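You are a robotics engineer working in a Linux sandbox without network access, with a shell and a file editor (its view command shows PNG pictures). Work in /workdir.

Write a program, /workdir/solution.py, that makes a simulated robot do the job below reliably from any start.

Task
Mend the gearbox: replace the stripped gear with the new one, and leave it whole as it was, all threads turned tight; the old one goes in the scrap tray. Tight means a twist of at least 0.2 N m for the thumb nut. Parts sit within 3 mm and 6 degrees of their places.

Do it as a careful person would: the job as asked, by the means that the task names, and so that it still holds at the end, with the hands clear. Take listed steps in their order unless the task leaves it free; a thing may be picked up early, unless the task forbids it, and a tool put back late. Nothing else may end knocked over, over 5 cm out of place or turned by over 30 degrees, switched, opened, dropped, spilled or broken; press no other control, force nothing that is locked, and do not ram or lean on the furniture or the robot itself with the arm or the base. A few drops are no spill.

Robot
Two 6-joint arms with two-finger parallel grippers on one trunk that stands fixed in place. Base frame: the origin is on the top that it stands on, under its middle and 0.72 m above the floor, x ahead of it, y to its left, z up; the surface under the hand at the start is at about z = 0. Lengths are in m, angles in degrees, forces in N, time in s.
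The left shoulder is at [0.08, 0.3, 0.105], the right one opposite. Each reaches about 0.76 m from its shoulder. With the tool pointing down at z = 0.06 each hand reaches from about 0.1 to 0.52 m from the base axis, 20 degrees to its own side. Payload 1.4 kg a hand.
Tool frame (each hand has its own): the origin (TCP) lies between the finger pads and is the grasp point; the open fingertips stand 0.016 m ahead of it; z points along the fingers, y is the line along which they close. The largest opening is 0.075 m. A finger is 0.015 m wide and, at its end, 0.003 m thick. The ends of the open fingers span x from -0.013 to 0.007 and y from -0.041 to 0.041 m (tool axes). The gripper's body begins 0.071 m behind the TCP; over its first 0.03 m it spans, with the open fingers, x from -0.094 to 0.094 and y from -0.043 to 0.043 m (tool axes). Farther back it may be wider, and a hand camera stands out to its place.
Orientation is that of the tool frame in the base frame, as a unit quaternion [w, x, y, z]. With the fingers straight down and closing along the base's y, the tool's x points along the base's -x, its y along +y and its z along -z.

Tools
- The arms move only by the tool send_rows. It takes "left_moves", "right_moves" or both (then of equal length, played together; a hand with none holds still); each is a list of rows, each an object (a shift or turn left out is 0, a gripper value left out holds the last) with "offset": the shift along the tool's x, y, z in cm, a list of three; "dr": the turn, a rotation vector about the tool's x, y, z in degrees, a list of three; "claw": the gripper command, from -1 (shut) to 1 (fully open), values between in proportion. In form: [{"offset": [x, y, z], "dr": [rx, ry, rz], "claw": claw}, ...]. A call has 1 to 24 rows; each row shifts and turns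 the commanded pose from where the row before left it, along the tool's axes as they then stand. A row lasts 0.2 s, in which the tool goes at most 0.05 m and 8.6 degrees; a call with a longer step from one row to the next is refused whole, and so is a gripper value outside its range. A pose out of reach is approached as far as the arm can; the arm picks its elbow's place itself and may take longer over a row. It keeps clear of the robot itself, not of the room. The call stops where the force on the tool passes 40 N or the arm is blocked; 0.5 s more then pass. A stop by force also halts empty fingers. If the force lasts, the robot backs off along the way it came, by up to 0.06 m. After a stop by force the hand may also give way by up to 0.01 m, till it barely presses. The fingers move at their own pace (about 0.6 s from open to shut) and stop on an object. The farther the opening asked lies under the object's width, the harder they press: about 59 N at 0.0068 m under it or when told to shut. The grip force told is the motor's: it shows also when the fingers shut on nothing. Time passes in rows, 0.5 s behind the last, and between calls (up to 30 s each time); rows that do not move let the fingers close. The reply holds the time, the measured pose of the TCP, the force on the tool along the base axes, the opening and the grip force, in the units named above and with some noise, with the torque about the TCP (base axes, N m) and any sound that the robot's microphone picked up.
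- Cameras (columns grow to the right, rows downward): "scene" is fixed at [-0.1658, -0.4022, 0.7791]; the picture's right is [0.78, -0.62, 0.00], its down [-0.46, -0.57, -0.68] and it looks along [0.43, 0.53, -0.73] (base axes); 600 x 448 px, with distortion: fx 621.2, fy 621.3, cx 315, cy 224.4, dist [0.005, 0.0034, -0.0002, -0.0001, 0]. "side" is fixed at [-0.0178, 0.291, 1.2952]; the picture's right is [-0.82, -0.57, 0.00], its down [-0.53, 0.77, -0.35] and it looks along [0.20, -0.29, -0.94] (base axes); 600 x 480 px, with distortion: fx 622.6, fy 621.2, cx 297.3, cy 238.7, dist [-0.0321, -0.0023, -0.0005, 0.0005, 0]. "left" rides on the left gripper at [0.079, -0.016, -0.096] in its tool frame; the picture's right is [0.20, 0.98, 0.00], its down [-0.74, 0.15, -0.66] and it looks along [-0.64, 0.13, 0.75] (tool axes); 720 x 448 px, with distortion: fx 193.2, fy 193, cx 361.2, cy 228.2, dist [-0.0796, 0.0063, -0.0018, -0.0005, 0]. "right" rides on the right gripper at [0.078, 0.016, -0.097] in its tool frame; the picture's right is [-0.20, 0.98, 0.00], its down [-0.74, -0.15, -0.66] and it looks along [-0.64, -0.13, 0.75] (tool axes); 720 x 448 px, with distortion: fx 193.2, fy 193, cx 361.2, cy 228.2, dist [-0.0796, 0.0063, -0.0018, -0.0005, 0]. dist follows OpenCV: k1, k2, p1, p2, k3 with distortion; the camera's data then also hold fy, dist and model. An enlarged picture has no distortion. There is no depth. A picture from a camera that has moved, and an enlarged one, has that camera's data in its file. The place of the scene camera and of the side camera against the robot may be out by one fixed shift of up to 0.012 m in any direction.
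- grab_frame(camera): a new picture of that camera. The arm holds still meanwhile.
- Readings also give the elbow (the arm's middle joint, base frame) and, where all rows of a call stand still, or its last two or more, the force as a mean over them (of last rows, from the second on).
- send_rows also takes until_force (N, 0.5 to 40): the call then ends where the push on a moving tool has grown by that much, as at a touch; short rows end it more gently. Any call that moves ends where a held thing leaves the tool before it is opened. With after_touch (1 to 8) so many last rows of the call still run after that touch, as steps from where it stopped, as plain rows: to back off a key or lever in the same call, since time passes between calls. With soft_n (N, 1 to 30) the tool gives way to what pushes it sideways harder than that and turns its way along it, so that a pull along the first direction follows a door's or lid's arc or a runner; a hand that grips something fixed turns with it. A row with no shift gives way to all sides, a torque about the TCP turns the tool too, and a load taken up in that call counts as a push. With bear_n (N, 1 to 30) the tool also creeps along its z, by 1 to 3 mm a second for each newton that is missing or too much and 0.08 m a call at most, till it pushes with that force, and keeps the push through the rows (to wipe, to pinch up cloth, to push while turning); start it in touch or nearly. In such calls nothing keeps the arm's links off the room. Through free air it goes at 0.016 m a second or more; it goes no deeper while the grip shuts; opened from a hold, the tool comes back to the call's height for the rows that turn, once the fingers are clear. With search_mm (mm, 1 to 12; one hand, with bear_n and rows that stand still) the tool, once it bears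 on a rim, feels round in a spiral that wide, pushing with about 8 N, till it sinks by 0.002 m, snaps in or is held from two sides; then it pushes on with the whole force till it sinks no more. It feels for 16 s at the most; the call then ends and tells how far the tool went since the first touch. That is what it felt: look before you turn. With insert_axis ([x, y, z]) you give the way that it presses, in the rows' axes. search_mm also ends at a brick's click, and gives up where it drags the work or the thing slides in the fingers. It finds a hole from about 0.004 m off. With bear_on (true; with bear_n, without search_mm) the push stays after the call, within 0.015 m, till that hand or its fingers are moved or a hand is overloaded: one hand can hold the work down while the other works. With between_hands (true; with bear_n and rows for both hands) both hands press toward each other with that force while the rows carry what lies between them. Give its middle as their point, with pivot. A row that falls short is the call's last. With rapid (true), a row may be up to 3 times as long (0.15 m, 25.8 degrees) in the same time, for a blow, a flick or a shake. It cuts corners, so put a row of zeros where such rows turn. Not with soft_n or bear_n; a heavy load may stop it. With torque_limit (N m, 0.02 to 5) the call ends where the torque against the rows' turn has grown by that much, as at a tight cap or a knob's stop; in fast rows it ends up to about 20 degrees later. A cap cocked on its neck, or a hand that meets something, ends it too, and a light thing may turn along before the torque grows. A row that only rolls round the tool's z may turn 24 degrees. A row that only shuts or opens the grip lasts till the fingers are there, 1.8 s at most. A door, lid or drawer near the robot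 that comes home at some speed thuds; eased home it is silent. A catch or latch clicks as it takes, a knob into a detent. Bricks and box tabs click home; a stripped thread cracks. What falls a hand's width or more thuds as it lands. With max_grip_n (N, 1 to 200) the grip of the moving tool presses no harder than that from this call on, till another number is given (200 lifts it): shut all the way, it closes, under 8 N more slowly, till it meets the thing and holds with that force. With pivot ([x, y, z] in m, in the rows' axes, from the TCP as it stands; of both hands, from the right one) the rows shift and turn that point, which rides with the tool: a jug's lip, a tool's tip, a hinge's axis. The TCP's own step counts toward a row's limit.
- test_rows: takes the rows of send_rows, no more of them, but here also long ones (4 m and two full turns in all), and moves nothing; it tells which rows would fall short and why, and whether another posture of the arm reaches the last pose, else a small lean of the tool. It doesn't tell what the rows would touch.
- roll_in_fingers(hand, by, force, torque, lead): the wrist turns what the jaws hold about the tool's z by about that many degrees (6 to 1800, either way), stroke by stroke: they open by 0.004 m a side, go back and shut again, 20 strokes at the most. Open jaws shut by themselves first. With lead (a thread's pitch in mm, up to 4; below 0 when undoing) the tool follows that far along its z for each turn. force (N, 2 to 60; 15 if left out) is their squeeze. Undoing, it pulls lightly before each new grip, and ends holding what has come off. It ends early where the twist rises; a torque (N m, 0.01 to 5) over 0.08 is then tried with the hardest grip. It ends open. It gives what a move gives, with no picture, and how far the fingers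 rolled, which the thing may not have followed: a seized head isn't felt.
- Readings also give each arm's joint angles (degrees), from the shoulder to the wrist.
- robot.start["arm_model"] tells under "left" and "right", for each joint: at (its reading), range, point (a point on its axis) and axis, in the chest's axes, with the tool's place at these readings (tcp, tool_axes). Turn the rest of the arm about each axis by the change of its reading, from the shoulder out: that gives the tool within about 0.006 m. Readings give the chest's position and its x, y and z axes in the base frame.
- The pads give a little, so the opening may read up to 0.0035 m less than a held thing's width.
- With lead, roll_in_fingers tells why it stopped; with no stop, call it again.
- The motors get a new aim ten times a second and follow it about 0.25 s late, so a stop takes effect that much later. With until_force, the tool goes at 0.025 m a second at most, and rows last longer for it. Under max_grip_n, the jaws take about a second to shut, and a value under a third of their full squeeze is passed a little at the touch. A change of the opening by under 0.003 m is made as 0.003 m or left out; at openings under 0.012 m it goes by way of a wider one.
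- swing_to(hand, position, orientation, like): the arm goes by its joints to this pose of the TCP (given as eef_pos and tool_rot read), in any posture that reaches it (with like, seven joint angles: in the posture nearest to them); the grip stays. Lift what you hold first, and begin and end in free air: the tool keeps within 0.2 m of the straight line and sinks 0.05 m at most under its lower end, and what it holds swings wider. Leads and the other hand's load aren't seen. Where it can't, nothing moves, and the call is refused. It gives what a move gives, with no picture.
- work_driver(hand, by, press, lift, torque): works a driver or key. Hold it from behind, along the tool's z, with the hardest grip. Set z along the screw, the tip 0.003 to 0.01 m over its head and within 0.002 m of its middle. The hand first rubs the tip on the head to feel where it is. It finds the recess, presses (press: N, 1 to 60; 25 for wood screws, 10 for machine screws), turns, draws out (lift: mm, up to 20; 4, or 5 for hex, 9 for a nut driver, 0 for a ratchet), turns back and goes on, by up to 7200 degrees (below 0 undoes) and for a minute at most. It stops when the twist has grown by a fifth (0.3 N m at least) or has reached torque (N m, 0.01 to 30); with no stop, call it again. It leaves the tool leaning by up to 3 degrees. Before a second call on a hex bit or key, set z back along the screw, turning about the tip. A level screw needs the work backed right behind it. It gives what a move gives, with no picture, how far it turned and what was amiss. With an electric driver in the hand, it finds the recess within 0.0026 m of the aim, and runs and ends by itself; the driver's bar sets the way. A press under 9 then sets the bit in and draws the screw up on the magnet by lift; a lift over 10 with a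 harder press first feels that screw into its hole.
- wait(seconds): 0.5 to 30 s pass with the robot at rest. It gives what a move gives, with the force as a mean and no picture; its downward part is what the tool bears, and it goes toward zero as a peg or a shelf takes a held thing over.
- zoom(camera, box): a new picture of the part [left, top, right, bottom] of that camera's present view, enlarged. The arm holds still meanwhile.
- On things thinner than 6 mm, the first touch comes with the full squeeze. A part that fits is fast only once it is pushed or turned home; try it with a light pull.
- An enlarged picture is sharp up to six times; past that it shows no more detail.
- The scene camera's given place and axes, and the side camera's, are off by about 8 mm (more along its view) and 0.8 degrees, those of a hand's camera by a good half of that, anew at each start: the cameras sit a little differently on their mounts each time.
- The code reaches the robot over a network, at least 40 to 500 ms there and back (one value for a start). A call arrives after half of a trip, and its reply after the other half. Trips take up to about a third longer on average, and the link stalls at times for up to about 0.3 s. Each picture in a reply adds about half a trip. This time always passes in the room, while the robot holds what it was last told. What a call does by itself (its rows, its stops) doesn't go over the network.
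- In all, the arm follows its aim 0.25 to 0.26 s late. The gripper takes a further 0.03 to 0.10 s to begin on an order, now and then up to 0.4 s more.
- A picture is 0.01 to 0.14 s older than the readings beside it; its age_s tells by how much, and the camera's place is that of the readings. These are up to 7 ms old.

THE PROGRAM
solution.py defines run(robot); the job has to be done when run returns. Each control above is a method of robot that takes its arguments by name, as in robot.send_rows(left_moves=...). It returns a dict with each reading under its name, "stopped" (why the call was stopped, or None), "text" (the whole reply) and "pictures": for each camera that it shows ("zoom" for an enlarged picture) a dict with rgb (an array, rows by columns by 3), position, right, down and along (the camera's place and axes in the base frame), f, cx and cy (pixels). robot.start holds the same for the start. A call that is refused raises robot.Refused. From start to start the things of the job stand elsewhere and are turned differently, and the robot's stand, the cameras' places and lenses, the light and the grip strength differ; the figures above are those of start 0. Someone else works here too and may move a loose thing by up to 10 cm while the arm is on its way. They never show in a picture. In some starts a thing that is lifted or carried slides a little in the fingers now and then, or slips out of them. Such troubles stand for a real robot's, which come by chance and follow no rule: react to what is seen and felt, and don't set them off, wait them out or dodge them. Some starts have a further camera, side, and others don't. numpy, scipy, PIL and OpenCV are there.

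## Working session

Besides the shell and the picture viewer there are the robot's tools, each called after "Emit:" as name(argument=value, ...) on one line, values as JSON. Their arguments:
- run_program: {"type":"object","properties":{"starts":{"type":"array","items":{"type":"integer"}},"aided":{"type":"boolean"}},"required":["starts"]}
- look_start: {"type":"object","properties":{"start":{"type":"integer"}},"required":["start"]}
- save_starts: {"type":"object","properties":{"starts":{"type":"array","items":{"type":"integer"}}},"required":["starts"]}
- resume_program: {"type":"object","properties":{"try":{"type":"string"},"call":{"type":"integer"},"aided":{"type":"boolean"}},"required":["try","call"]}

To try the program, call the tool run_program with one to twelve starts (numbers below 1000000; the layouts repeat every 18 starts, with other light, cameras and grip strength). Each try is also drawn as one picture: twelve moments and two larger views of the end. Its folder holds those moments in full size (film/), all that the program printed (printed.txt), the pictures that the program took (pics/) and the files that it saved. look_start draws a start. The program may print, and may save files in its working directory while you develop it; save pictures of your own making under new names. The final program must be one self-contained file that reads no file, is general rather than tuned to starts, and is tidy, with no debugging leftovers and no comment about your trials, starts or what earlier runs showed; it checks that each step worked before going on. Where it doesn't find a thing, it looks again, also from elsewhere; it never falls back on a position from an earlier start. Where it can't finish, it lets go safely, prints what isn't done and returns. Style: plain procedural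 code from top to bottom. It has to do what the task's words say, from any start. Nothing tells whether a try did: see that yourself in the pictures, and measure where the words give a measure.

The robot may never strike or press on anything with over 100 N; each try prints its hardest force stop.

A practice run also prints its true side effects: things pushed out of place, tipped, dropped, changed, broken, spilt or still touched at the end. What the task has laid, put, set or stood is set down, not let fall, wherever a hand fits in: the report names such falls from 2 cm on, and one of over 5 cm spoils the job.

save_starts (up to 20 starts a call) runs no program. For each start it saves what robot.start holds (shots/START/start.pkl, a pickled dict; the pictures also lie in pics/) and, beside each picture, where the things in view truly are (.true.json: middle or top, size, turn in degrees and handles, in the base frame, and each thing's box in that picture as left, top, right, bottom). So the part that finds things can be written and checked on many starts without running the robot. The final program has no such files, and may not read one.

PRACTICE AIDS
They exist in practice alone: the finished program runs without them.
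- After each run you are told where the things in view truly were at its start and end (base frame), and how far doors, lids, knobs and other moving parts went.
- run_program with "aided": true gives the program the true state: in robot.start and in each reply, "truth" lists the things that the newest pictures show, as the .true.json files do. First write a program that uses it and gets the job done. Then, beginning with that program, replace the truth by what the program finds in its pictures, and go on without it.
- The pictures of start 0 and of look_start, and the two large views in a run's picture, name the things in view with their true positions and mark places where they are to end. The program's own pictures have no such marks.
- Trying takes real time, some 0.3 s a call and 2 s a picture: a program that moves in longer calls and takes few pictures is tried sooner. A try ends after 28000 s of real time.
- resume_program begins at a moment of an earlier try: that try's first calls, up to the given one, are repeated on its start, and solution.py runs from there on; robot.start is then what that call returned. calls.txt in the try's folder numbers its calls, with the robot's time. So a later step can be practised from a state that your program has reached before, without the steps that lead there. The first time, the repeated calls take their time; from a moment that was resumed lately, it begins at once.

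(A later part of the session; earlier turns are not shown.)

```bash
cd /workdir; cat > rs.sh <<'E'
#!/bin/bash
# rs.sh run : the story of the rescues
for d in /workdir/runs/${1}*; do echo "## $(basename $d)"; grep -e '=====' -e TRUTH -e RESULT -e SETBACK -e UNFIN -e FOUND -e 'PICK UP' -e 'PUT UP' -e Error -e 'File' -e '] grip' ${2:+-e "$2"} $d/trace.txt | sed -e 's/\(\.[0-9][0-9]\)[0-9]\{3,\}/\1/g' -e 's/ [0-9]*s\]/]/' | cut -c1-140; done
E
chmod +x rs.sh; ./rs.sh 041_start217; ./rs.sh 041_start220
```

```text
## 041_start217
[56] ===== new gear
[61] SETBACK the new gear is not where it was
[74] FOUND new gear [271.85  17.64  -0.09] 0.44 0.59 80.23
[99] RESULT new gear table ([0.278, -0.06, 0.016], 0, [0.0, 0.031])
[99] ===== spool
[118] TRUTH spool ([0.152, 0.022, 0.013], 180, [0.0, 0.026])
[126] FOUND spool [152.22  15.23  27.38] 179.17 0.62 80.81
[126] PICK UP spool 46.53 47.99
[139] PUT UP spool 51.32 93.04 [ 194.63 -107.5    22.95]
[166] FOUND spool [160.83 138.14  13.6 ] 90.26 0.71 58.17
[166] PICK UP spool 77.76 116.00
[172] SETBACK the spool is not where it was
[178] FOUND spool [127.85 137.91  45.58] 125.85 0.47 40.20
[178] PICK UP spool 38.81 59.99
[181] SETBACK the spool is not where it was
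[188] FOUND spool [116.31 130.36  76.06] 124.26 0.50 42.71
[188] PICK UP spool 38.20 64.00
[193] SETBACK the spool is not where it was
[202] FOUND spool [129.53 132.57  47.23] 126.36 0.45 36.69
[202] PICK UP spool 37.67 67.99
[205] SETBACK the spool is not where it was
[213] FOUND spool [ 96.57 123.67  95.11] 122.94 0.45 29.33
[213] PICK UP spool 42.10 55.99
[216] SETBACK the spool is not where it was
[226] SETBACK the robot itself is in the way of the left hand
[244] FOUND spool [127.44 137.34  46.53] 126.04 0.46 38.07
[244] PICK UP spool 38.73 59.99
[247] SETBACK the spool is not where it was
[254] FOUND spool [133.1  136.34  46.  ] 123.19 0.46 38.38
[254] PICK UP spool 35.10 71.99
[257] SETBACK the spool is not where it was
[265] FOUND spool [118.19 130.65  75.75] 124.35 0.50 42.27
[265] PICK UP spool 37.79 63.99
[270] SETBACK the spool is not where it was
[279] FOUND spool [131.87 134.96  47.2 ] 125.65 0.45 35.74
[279] PICK UP spool 36.46 67.99
[282] SETBACK the spool is not where it was
[290] FOUND spool [117.96 129.98  75.07] 124.78 0.51 43.26
[290] PICK UP spool 38.45 59.99
[293] SETBACK the spool is not where it was
[300] FOUND spool [130.33 134.29  47.13] 126.12 0.46 38.54
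[300] PICK UP spool 37.25 67.99
[303] SETBACK the spool is not where it was
[311] FOUND spool [135.97 136.01  43.26] 122.93 0.45 35.99
[311] PICK UP spool 34.58 71.99
[314] SETBACK the spool is not where it was
[314] UNFINISHED the spool is not where it was
[318] RESULT spool lost ([0.197, -0.121, 0.021], 90, [-0.008, 0.051])
[318] ===== motor
[335] TRUTH motor ([0.15, 0.26, 0.019], 93, [-0.002, 0.04])
[343] FOUND motor [176.79 299.8   20.93] 92.79 0.67 140.66
[343] PICK UP motor 79.22 128.00
[347] SETBACK the robot itself is in the way of the left hand
[350] PICK UP motor 93.01 132.00
[354] SETBACK the robot itself is in the way of the left hand
[357] PICK UP motor 94.60 132.00
[361] SETBACK the robot itself is in the way of the left hand
[364] PICK UP motor 94.50 132.00
[368] SETBACK the robot itself is in the way of the left hand
[371] PICK UP motor 97.01 132.00
[375] SETBACK the robot itself is in the way of the left hand
[378] PICK UP motor 96.47 132.00
[382] SETBACK the robot itself is in the way of the left hand
[385] PICK UP motor 95.70 132.00
[389] SETBACK the robot itself is in the way of the left hand
[392] PICK UP motor 95.18 132.00
[396] SETBACK the robot itself is in the way of the left hand
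[399] PICK UP motor 95.81 132.00
[403] SETBACK the robot itself is in the way of the left hand
[406] PICK UP motor 95.93 132.00
[410] SETBACK the robot itself is in the way of the left hand
[413] PICK UP motor 95.26 132.00
[417] SETBACK the robot itself is in the way of the left hand
[420] PICK UP motor 94.02 132.00
[424] SETBACK the robot itself is in the way of the left hand
[427] PICK UP motor 94.95 132.00
[431] SETBACK the robot itself is in the way of the left hand
[434] PICK UP motor 94.13 132.00
[438] SETBACK the robot itself is in the way of the left hand
[438] UNFINISHED the robot itself is in the way of the left hand
[442] RESULT motor table ([0.15, 0.26, 0.019], 93, [-0.002, 0.04])
[442] ===== collar
[459] TRUTH collar ([0.015, 0.071, 0.005], 180, [0.0, 0.01])
[467] FOUND collar [12.43 67.56  5.93] 1.18 0.71 57.93
[472] SETBACK the robot itself is in the way of the left hand
[475] SETBACK the robot itself is in the way of the left hand
[478] SETBACK the robot itself is in the way of the left hand
[481] SETBACK the robot itself is in the way of the left hand
[484] SETBACK the robot itself is in the way of the left hand
[487] SETBACK the robot itself is in the way of the left hand
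[490] SETBACK the robot itself is in the way of the left hand
[493] SETBACK the robot itself is in the way of the left hand
[496] SETBACK the robot itself is in the way of the left hand
[499] SETBACK the robot itself is in the way of the left hand
[502] SETBACK the robot itself is in the way of the left hand
[505] SETBACK the robot itself is in the way of the left hand
[508] SETBACK the robot itself is in the way of the left hand
[511] SETBACK the robot itself is in the way of the left hand
[511] UNFINISHED the robot itself is in the way of the left hand
  File "solution.py", line 2477, in run
  File "solution.py", line 2254, in bring
  File "solution.py", line 2480, in run
  File "solution.py", line 2207, in back_off
  File "solution.py", line 858, in glide
  File "solution.py", line 821, in play
## 041_start220
[54] ===== new gear
[71] SETBACK the robot itself is in the way of the right hand
[83] FOUND new gear [174.06 -86.12   1.12] 0.68 0.57 81.75
[103] RESULT new gear table ([0.183, -0.138, 0.016], 0, [0.0, 0.031])
[103] ===== spool
[119] TRUTH spool ([0.321, -0.356, 0.013], 180, [0.0, 0.026])
[127] FOUND spool [ 309.22 -423.42   25.65] 179.76 0.61 61.90
[127] PICK UP spool 46.32 47.99
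[138] PUT UP spool 52.14 93.96 [ 359.87 -498.57   22.7 ]
[164] FOUND spool [ 315.6  -259.36   31.27] 58.41 0.88 57.21
[164] PICK UP spool 103.47 80.00
[168] SETBACK the spool is not where it was
[172] FOUND spool [ 305.91 -272.54   33.08] 63.70 0.52 36.02
[172] PICK UP spool 72.23 168.00
[175] SETBACK the spool is not where it was
[284] SETBACK the robot itself is in the way of the right hand
[340] FOUND spool [ 342.39 -291.19   18.1 ] 60.98 0.50 34.45
[340] PICK UP spool 83.32 156.00
[345] SETBACK the spool is not where it was
[352] FOUND spool [ 346.49 -272.28   36.8 ] 91.98 0.52 40.41
[352] PICK UP spool 78.70 120.00
[357] SETBACK the spool is not where it was
[364] FOUND spool [ 347.87 -278.38   17.95] 91.12 0.57 50.71
[364] PICK UP spool 77.58 124.00
[383] SETBACK the right hand does not get to the spool
[386] PICK UP spool 180 False
[386] SETBACK no hand can get at the fallen spool
[416] FOUND spool [ 318.7  -281.8    28.99] 87.78 0.57 41.91
[416] PICK UP spool 162.52 132.00
[429] SETBACK the spool is not where it was
[449] FOUND spool [223.22 -32.04  76.98] 124.00 0.56 34.86
[449] PICK UP spool 19.28 99.99
[452] SETBACK the spool is not where it was
[470] SETBACK the robot itself is in the way of the left hand
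[519] FOUND spool [274.85 -88.72  31.2 ] 85.53 0.55 28.21
[519] PICK UP spool 12.05 128.00
[523] SETBACK the spool is not where it was
[527] FOUND spool [249.07 -59.46  57.29] 121.98 0.52 41.08
[527] PICK UP spool 12.92 112.00
[530] SETBACK the spool is not where it was
[564] SETBACK the robot itself is in the way of the right hand
[564] UNFINISHED the robot itself is in the way of the right hand
[565] RESULT spool lost ([0.386, -0.48, 0.021], 90, [0.0, 0.043])
[565] ===== motor
[584] TRUTH motor ([0.172, -0.19, 0.019], 93, [-0.002, 0.04])
[609] FOUND motor [ 202.83 -228.87   20.36] 92.90 0.65 140.77
[609] PICK UP motor 27.19 91.99
[620] PUT UP motor 50.85 91.06 [  70.05 -506.72   19.26]
[632] FOUND motor [  71.4  -506.14   21.46] 94.37 0.64 133.96
[632] PICK UP motor 7.40 124.00
[642] PUT UP motor 2.23 0.67 [ 131.61 -483.33    0.  ]
[655] FOUND motor [ 128.77 -486.     -1.17] 1.00 0.61 85.69
[656] RESULT motor table ([0.15, -0.479, 0.048], 0, [0.0, 0.096])
[656] ===== collar
[673] TRUTH collar ([0.296, -0.296, 0.005], 0, [0.0, 0.01])
[681] FOUND collar [ 286.31 -305.77    2.03] 0.26 0.67 51.95
[702] RESULT collar table ([0.321, -0.352, 0.005], 0, [0.0, 0.01])
[702] ===== nut by the motor
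[787] TRUTH nut by the motor ([0.192, -0.053, 0.007], 0, [0.0, 0.014])
[795] FOUND nut by the motor [191.06 -57.12   0.4 ] 1.30 0.61 60.47
[817] RESULT nut by the motor table ([0.18, -0.05, 0.007], 0, [0.0, 0.014])
[817] ===== nut by the spool
[907] TRUTH nut by the spool ([0.386, -0.312, 0.007], 0, [0.0, 0.014])
[915] FOUND nut by the spool [ 376.27 -326.48   -1.49] 1.60 0.64 47.56
[922] SETBACK the nut by the spool is not where it was
[933] FOUND nut by the spool [ 376.46 -326.16   -1.85] 1.12 0.66 46.12
[940] SETBACK the nut by the spool is not where it was
[951] FOUND nut by the spool [ 376.47 -325.96   -2.2 ] 1.38 0.69 47.59
[956] SETBACK the nut by the spool is not where it was
[967] FOUND nut by the spool [ 377.19 -326.19   -1.45] 1.57 0.63 42.26
[972] SETBACK the nut by the spool is not where it was
[983] FOUND nut by the spool [ 378.22 -325.9    -0.8 ] 2.39 0.64 46.44
[990] SETBACK the nut by the spool is not where it was
[1001] FOUND nut by the spool [ 377.13 -326.02   -2.02] 1.43 0.67 47.11
[1008] SETBACK the nut by the spool is not where it was
[1019] FOUND nut by the spool [ 377.37 -325.92   -2.09] 1.73 0.65 53.03
[1026] SETBACK the nut by the spool is not where it was
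[1037] FOUND nut by the spool [ 377.85 -325.77   -1.64] 1.63 0.66 44.33
[1042] SETBACK the nut by the spool is not where it was
[1053] FOUND nut by the spool [ 377.47 -325.84   -2.01] 2.26 0.67 46.05
[1058] SETBACK the nut by the spool is not where it was
[1069] FOUND nut by the spool [ 377.41 -326.12   -2.09] 1.39 0.64 45.73
[1074] SETBACK the nut by the spool is not where it was
[1085] FOUND nut by the spool [ 377.37 -326.03   -2.15] 1.23 0.67 46.14
[1090] SETBACK the nut by the spool is not where it was
[1101] FOUND nut by the spool [ 377.32 -326.01   -1.58] 1.52 0.67 45.51
[1106] SETBACK the nut by the spool is not where it was
[1117] FOUND nut by the spool [ 377.03 -325.62   -1.91] 1.43 0.67 45.39
[1122] SETBACK the nut by the spool is not where it was
[1133] FOUND nut by the spool [ 377.25 -325.55   -0.76] 2.35 0.69 48.62
[1138] SETBACK the nut by the spool is not where it was
[1138] UNFINISHED the nut by the spool is not where it was
[1142] RESULT nut by the spool lost ([0.386, -0.312, 0.007], 0, [0.0, 0.014])
[1142] ===== cover
[1161] TRUTH cover ([0.276, -0.29, 0.013], 15, [0.0, 0.026])
[1169] FOUND cover [ 269.65 -298.87    5.49] 12.15 0.80 269.40
[1169] SETBACK no hand can take the cover to a free place
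[1202] FOUND cover [ 269.98 -297.57    5.55] 12.49 0.79 272.99
[1202] SETBACK no hand can take the cover to a free place
[1235] FOUND cover [ 269.9  -297.94    5.52] 12.75 0.79 272.22
[1235] SETBACK no hand can take the cover to a free place
[1268] FOUND cover [ 278.81 -340.34    2.84] 8.22 0.67 221.31
[1268] SETBACK no hand can take the cover to a free place
[1301] FOUND cover [ 270.46 -297.29    5.46] 12.95 0.80 275.50
[1301] SETBACK no hand can take the cover to a free place
[1334] FOUND cover [ 270.09 -298.11    5.47] 12.58 0.79 272.77
[1334] SETBACK no hand can take the cover to a free place
[1367] FOUND cover [ 279.16 -340.35    3.57] 8.58 0.66 216.61
[1367] SETBACK no hand can take the cover to a free place
[1400] FOUND cover [ 278.45 -334.97    0.97] 8.09 0.63 197.58
[1400] SETBACK no hand can take the cover to a free place
[1433] FOUND cover [ 279.56 -339.86    2.4 ] 7.88 0.67 221.05
[1433] SETBACK no hand can take the cover to a free place
[1466] FOUND cover [ 279.85 -339.63    3.16] 8.80 0.65 212.23
[1466] SETBACK no hand can take the cover to a free place
[1499] FOUND cover [ 279.66 -339.59    2.84] 8.65 0.66 217.61
[1499] SETBACK no hand can take the cover to a free place
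[1532] FOUND cover [ 279.76 -337.66    6.53] 10.07 0.65 210.92
[1553] RESULT cover table ([0.238, -0.326, 0.007], 0, [0.0, 0.014])
[1553] ===== spacer
[1569] TRUTH spacer ([0.27, -0.206, 0.005], 0, [0.0, 0.01])
[1577] FOUND spacer [ 264.84 -214.49   -0.93] 0.56 0.84 66.75
[1598] RESULT spacer table ([0.245, -0.201, 0.005], 0, [0.0, 0.01])
[1598] ===== blue gear
[1616] TRUTH blue gear ([0.204, 0.067, 0.016], 0, [0.0, 0.031])
[1626] FOUND blue gear [205.57  63.15  -1.98] 0.77 0.68 107.82
[1647] RESULT blue gear table ([0.202, 0.073, 0.016], 0, [0.0, 0.031])
[1647] ===== stripped gear
[1668] TRUTH stripped gear ([0.236, -0.212, 0.016], 176, [-0.002, 0.034])
[1676] FOUND stripped gear [ 230.83 -218.32   30.84] 177.22 0.49 70.81
[1676] PICK UP stripped gear 45.47 47.99
[1686] PUT UP stripped gear 49.08 84.36 [ 379.19 -461.61   30.59]
[1700] FOUND stripped gear [ 378.88 -468.15    0.14] 6.96 0.61 79.47
[1744] RESULT stripped gear table ([0.321, 0.166, 0.02], 0, [0.004, 0.035])
```

```bash
cd /workdir; ./rs.sh 041_start223; sed -n '/^\[1[3-6][0-9] /p' runs/041_start217/trace.txt | cut -c1-150 | head -50
```

```text
## 041_start223
[54] ===== new gear
[72] TRUTH new gear ([0.211, -0.158, 0.016], 177, [-0.001, 0.033])
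[80] FOUND new gear [ 205.4  -155.19   -0.12] 3.64 0.46 50.12
[85] SETBACK the new gear is not where it was
[101] FOUND new gear [ 206.06 -154.47   -0.27] 3.64 0.48 53.24
[108] SETBACK the new gear is not where it was
[124] FOUND new gear [ 205.96 -154.31   -0.34] 3.62 0.47 52.96
[131] SETBACK the new gear is not where it was
[147] FOUND new gear [ 206.36 -154.73   -0.4 ] 3.49 0.47 52.49
[154] SETBACK the new gear is not where it was
[170] FOUND new gear [ 206.03 -154.17   -0.45] 3.65 0.47 49.80
[179] grip 0.0269
[180] SETBACK the fingers have not closed on the new gear
[191] FOUND new gear [ 205.92 -158.13   29.11] 176.46 0.45 50.03
[191] PICK UP new gear 44.49 48.00
[204] PUT UP new gear 46.24 85.09 [ 252.47 -203.29   30.82]
[219] FOUND new gear [ 285.78 -219.6    -1.86] 0.15 0.52 70.59
[220] RESULT new gear table ([0.291, -0.218, 0.016], 0, [0.0, 0.031])
[220] ===== spool
[237] TRUTH spool ([0.418, -0.264, 0.013], 180, [0.0, 0.026])
[246] FOUND spool [ 409.   -272.19   22.19] 178.43 0.60 77.15
[246] PICK UP spool 46.14 48.00
[259] PUT UP spool 50.50 93.82 [ 360.11 -298.96   22.51]
[273] FOUND spool [ 365.24 -299.58   18.62] 90.34 0.47 42.69
[273] PICK UP spool 3.75 143.99
[290] SETBACK the left hand does not get to the spool
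[293] PICK UP spool 5.07 128.00
[307] PUT UP spool 2.65 2.22 [ 359.83 -304.72    0.31]
[320] FOUND spool [ 369.09 -301.72   -4.25] 1.04 0.77 97.16
[321] RESULT spool table ([0.381, -0.293, 0.013], 0, [0.0, 0.026])
[321] ===== motor
[342] TRUTH motor ([0.235, 0.298, 0.019], 93, [-0.002, 0.04])
[350] FOUND motor [261.89 341.63  21.11] 93.72 0.65 141.02
[350] PICK UP motor 4.78 136.00
[360] PUT UP motor 3.48 2.34 [240.72 437.4    0.49]
[374] FOUND motor [243.95 443.12   0.33] 0.63 0.61 94.62
[375] RESULT motor table ([0.242, 0.438, 0.048], 0, [0.0, 0.096])
[375] ===== collar
[395] TRUTH collar ([0.251, -0.09, 0.005], 0, [0.0, 0.01])
[403] FOUND collar [244.8  -93.35  -1.11] 3.49 0.66 31.12
[410] SETBACK the collar is not where it was
[421] FOUND collar [244.85 -93.    -0.33] 0.59 0.66 29.36
[428] SETBACK the collar is not where it was
[439] FOUND collar [244.8  -93.34  -0.24] 0.47 0.68 29.24
[446] SETBACK the collar is not where it was
[457] FOUND collar [244.97 -92.78  -0.11] 0.56 0.67 32.76
[464] SETBACK the collar is not where it was
[475] FOUND collar [245.72 -92.44   0.26] 3.50 0.67 32.78
[482] SETBACK the collar is not where it was
[493] FOUND collar [245.07 -92.74  -0.01] 0.70 0.67 28.70
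[500] SETBACK the collar is not where it was
[511] FOUND collar [245.26 -92.87  -0.06] 0.75 0.67 31.16
[518] SETBACK the collar is not where it was
[529] FOUND collar [244.65 -92.6    0.1 ] 0.69 0.69 30.12
[536] SETBACK the collar is not where it was
[547] FOUND collar [244.9  -93.04  -0.29] 0.57 0.70 32.37
[554] SETBACK the collar is not where it was
[565] FOUND collar [244.91 -92.9   -0.15] 0.73 0.68 30.98
[572] SETBACK the collar is not where it was
[583] FOUND collar [244.83 -92.75  -0.02] 0.73 0.69 31.69
[590] SETBACK the collar is not where it was
[601] FOUND collar [244.67 -92.75   0.22] 0.55 0.70 32.29
[608] SETBACK the collar is not where it was
[619] FOUND collar [245.05 -93.08   0.22] 0.71 0.67 35.12
[626] SETBACK the collar is not where it was
[637] FOUND collar [245.53 -93.09  -0.37] 0.61 0.65 30.99
[644] SETBACK the collar is not where it was
[644] UNFINISHED the collar is not where it was
[648] RESULT collar lost ([0.251, -0.09, 0.005], 0, [0.0, 0.01])
[648] ===== nut by the motor
[735] SETBACK the nut by the motor has left the fingers
[748] FOUND nut by the motor [282.38  99.08  66.11] 27.28 0.51 32.72
[771] RESULT nut by the motor table ([0.227, 0.167, 0.007], 0, [0.0, 0.014])
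[771] ===== nut by the spool
[860] TRUTH nut by the spool ([0.232, -0.128, 0.007], 0, [0.0, 0.014])
[868] FOUND nut by the spool [ 223.57 -128.56   -0.3 ] 0.84 0.66 70.20
[889] RESULT nut by the spool table ([0.272, -0.136, 0.007], 0, [0.0, 0.014])
[889] ===== cover
[910] TRUTH cover ([0.163, 0.066, 0.007], 177, [-0.007, 0.022])
[918] FOUND cover [160.85  61.3    3.12] 10.70 0.75 251.76
[938] RESULT cover table ([0.146, 0.12, 0.005], 178, [-0.007, 0.017])
[938] ===== spacer
[958] TRUTH spacer ([0.292, -0.051, 0.005], 0, [0.0, 0.01])
[966] FOUND spacer [287.2  -57.63  -1.58] 0.42 0.82 64.92
[987] RESULT spacer table ([0.318, -0.057, 0.005], 0, [0.0, 0.01])
[987] ===== blue gear
[1006] TRUTH blue gear ([0.363, -0.069, 0.016], 180, [0.0, 0.031])
[1015] FOUND blue gear [357.71 -79.4   28.04] 179.23 0.48 59.48
[1015] PICK UP blue gear 43.33 52.00
[1021] SETBACK the blue gear is not where it was
[1032] FOUND blue gear [358.39 -78.43  28.85] 179.48 0.47 61.99
[1032] PICK UP blue gear 43.34 52.00
[1036] SETBACK the blue gear is not where it was
[1044] FOUND blue gear [358.55 -77.81  29.26] 179.94 0.47 64.74
[1044] PICK UP blue gear 43.35 51.99
[1061] SETBACK the blue gear is not seen in the fingers
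[1064] PUT UP blue gear 45.65 80.86 [ 352.99 -149.42   29.76]
[1085] FOUND blue gear [ 380.29 -201.55   -1.7 ] 0.51 0.57 81.61
[1086] RESULT blue gear table ([0.388, -0.192, 0.016], 0, [0.0, 0.031])
[1086] ===== stripped gear
[1107] TRUTH stripped gear ([0.249, -0.192, 0.016], 0, [0.0, 0.031])
[1120] FOUND stripped gear [ 241.47 -194.6    -2.16] 0.10 0.58 84.75
[1142] SETBACK the tray is not where it was
[1180] RESULT stripped gear table ([0.347, 0.247, 0.02], 0, [0.004, 0.035])
[132 268s] reach spool 0.03993411126370697 [-63.91   1.5  -65.95   0.05   0.22   0.16]
[134 270s] reach spool 0.03993411126370697 [ 0.63 -1.36  0.76 -0.2   0.23  0.25]
[136 273s] reach spool 0 [ 0.62  0.44  1.16 -0.24  0.24  0.33]
[139 277s] PUT UP spool 51.32145867421356 93.04519399495697 [ 194.63 -107.5    22.95]
[140 281s] travel 13.128779187825959 [ 198.91 -116.63   53.23]
[144 289s] down 0.003 6.559385992904655 [0.4 0.5 4. ]
[148 295s] travel 12.894799556436753 [ 214.9  -128.13   97.78]
[150 300s]   spot spool p150 0.54 [ 200. -128.]
[150 300s]   spot spool p150 0.51 [  80. -224.]
[150 300s]   spot spool p150 0.34 [  88. -344.]
[151 300s]   any way spool p151 tilt 87 share 0.30 merit 2 low -2 clear 58 colour 0.53 [ 189.79 -126.3    19.43]
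[151 300s]   any way spool p151 tilt 93 share 0.27 merit -7 low -2 clear 57 colour 0.53 [ 204.08 -148.18   20.34]
[152 310s] travel 83.19379556644112 [207.01 -95.47 190.  ]
[155 314s]   spot spool p155 0.49 [ 200. -124.]
[155 314s]   spot spool p155 0.48 [180. 120.]
[155 314s]   spot spool p155 0.47 [156. 140.]
[156 317s] travel 77.9550205753469 [ 210.   -124.    159.53]
[158 321s]   spot spool p158 0.54 [ 200. -128.]
[158 321s]   spot spool p158 0.54 [  76. -224.]
[158 321s]   spot spool p158 0.49 [328. 280.]
[159 321s]   any way spool p159 tilt 23 share 0.38 merit 12 low -6 clear 46 colour 0.46 [ 198.54 -118.27    1.38]
[159 321s]   any way spool p159 tilt 86 share 0.31 merit 4 low -2 clear 55 colour 0.53 [ 191.29 -125.15   18.63]
[160 332s] travel 38.08333528900474 [ 200. -400.  180.]
[162 337s] travel 32.43176450130943 [180.   110.   149.97]
[165 344s]   spot spool p165 0.43 [152. 140.]
[165 344s]   spot spool p165 0.50 [ 192. -128.]
[165 344s]   spot spool p165 0.41 [312. 244.]
[166 344s]   any way spool p166 tilt 90 share 0.72 merit 58 low -8 clear 0 colour 0.96 [160.83 138.14  13.6 ]
[166 344s]   any way spool p166 tilt 89 share 0.45 merit 32 low -3 clear 0 colour 0.96 [141.7  155.96  18.26]
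[166 344s] FOUND spool [160.83 138.14  13.6 ] 90.26474799969439 0.7184069778820528 58.1749001452545
[166 344s] PICK UP spool 77.76087260604866 116.00000000000014
[167 358s] travel 36.70244435339115 [200. 400. 180.]
```

```bash
cd /workdir && ls && wc -l src/*.py dev/*.py && cat build.sh
```

```text
X3.pkl
__pycache__
an.py
an2.py
build.sh
bundle.py
bundle2.py
bundleE.pkl
dev
dr.py
draw.py
ed.py
exp_base.py
fing.pkl
fing.py
jumps.py
kin.py
kp.py
lay.py
lows.py
model0.py
model_p.json
model_t.txt
mont.py
old
phase.py
pics
plansim.py
plot.py
probe2.pkl
rs.sh
runs
rz.py
shots
show.py
slips.py
solution.py
src
st.sh
start0
sv.py
t1.py
t10.py
t11.py
t12.py
t13.py
t2.py
t3.py
t4.py
t5.py
t6.py
t7.py
t8.py
t9.py
tab.py
tr.sh
tt.py
v
vis.py
   132 src/a_geom.py
   102 src/b_shapes.py
   132 src/c_parts.py
   149 src/d_vision.py
   103 src/da_colour.py
   469 src/e_arm.py
   249 src/f_plan.py
   152 src/fa_find.py
   158 src/fb_lost.py
   235 src/g_work.py
    69 src/ga_stand.py
   197 src/h_fit.py
   144 src/j_main.py
    50 dev/d1.py
    43 dev/d2.py
   123 dev/debug.py
    36 dev/drops.py
    23 dev/full.py
    18 dev/r1.py
    28 dev/r2.py
    15 dev/res.py
    72 dev/rough.py
     3 dev/surv.py
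    79 dev/x1.py
    49 dev/x10.py
    35 dev/x11.py
    22 dev/x12.py
    25 dev/x2.py
    49 dev/x3.py
    36 dev/x4.py
    33 dev/x5.py
    35 dev/x6.py
    29 dev/x7.py
    34 dev/x8.py
    44 dev/x9.py
  3172 total
#!/bin/bash
# build.sh [dev files...]
cd /workdir; cat src/*.py "$@" > solution.py; python3 -m py_compile solution.py
```

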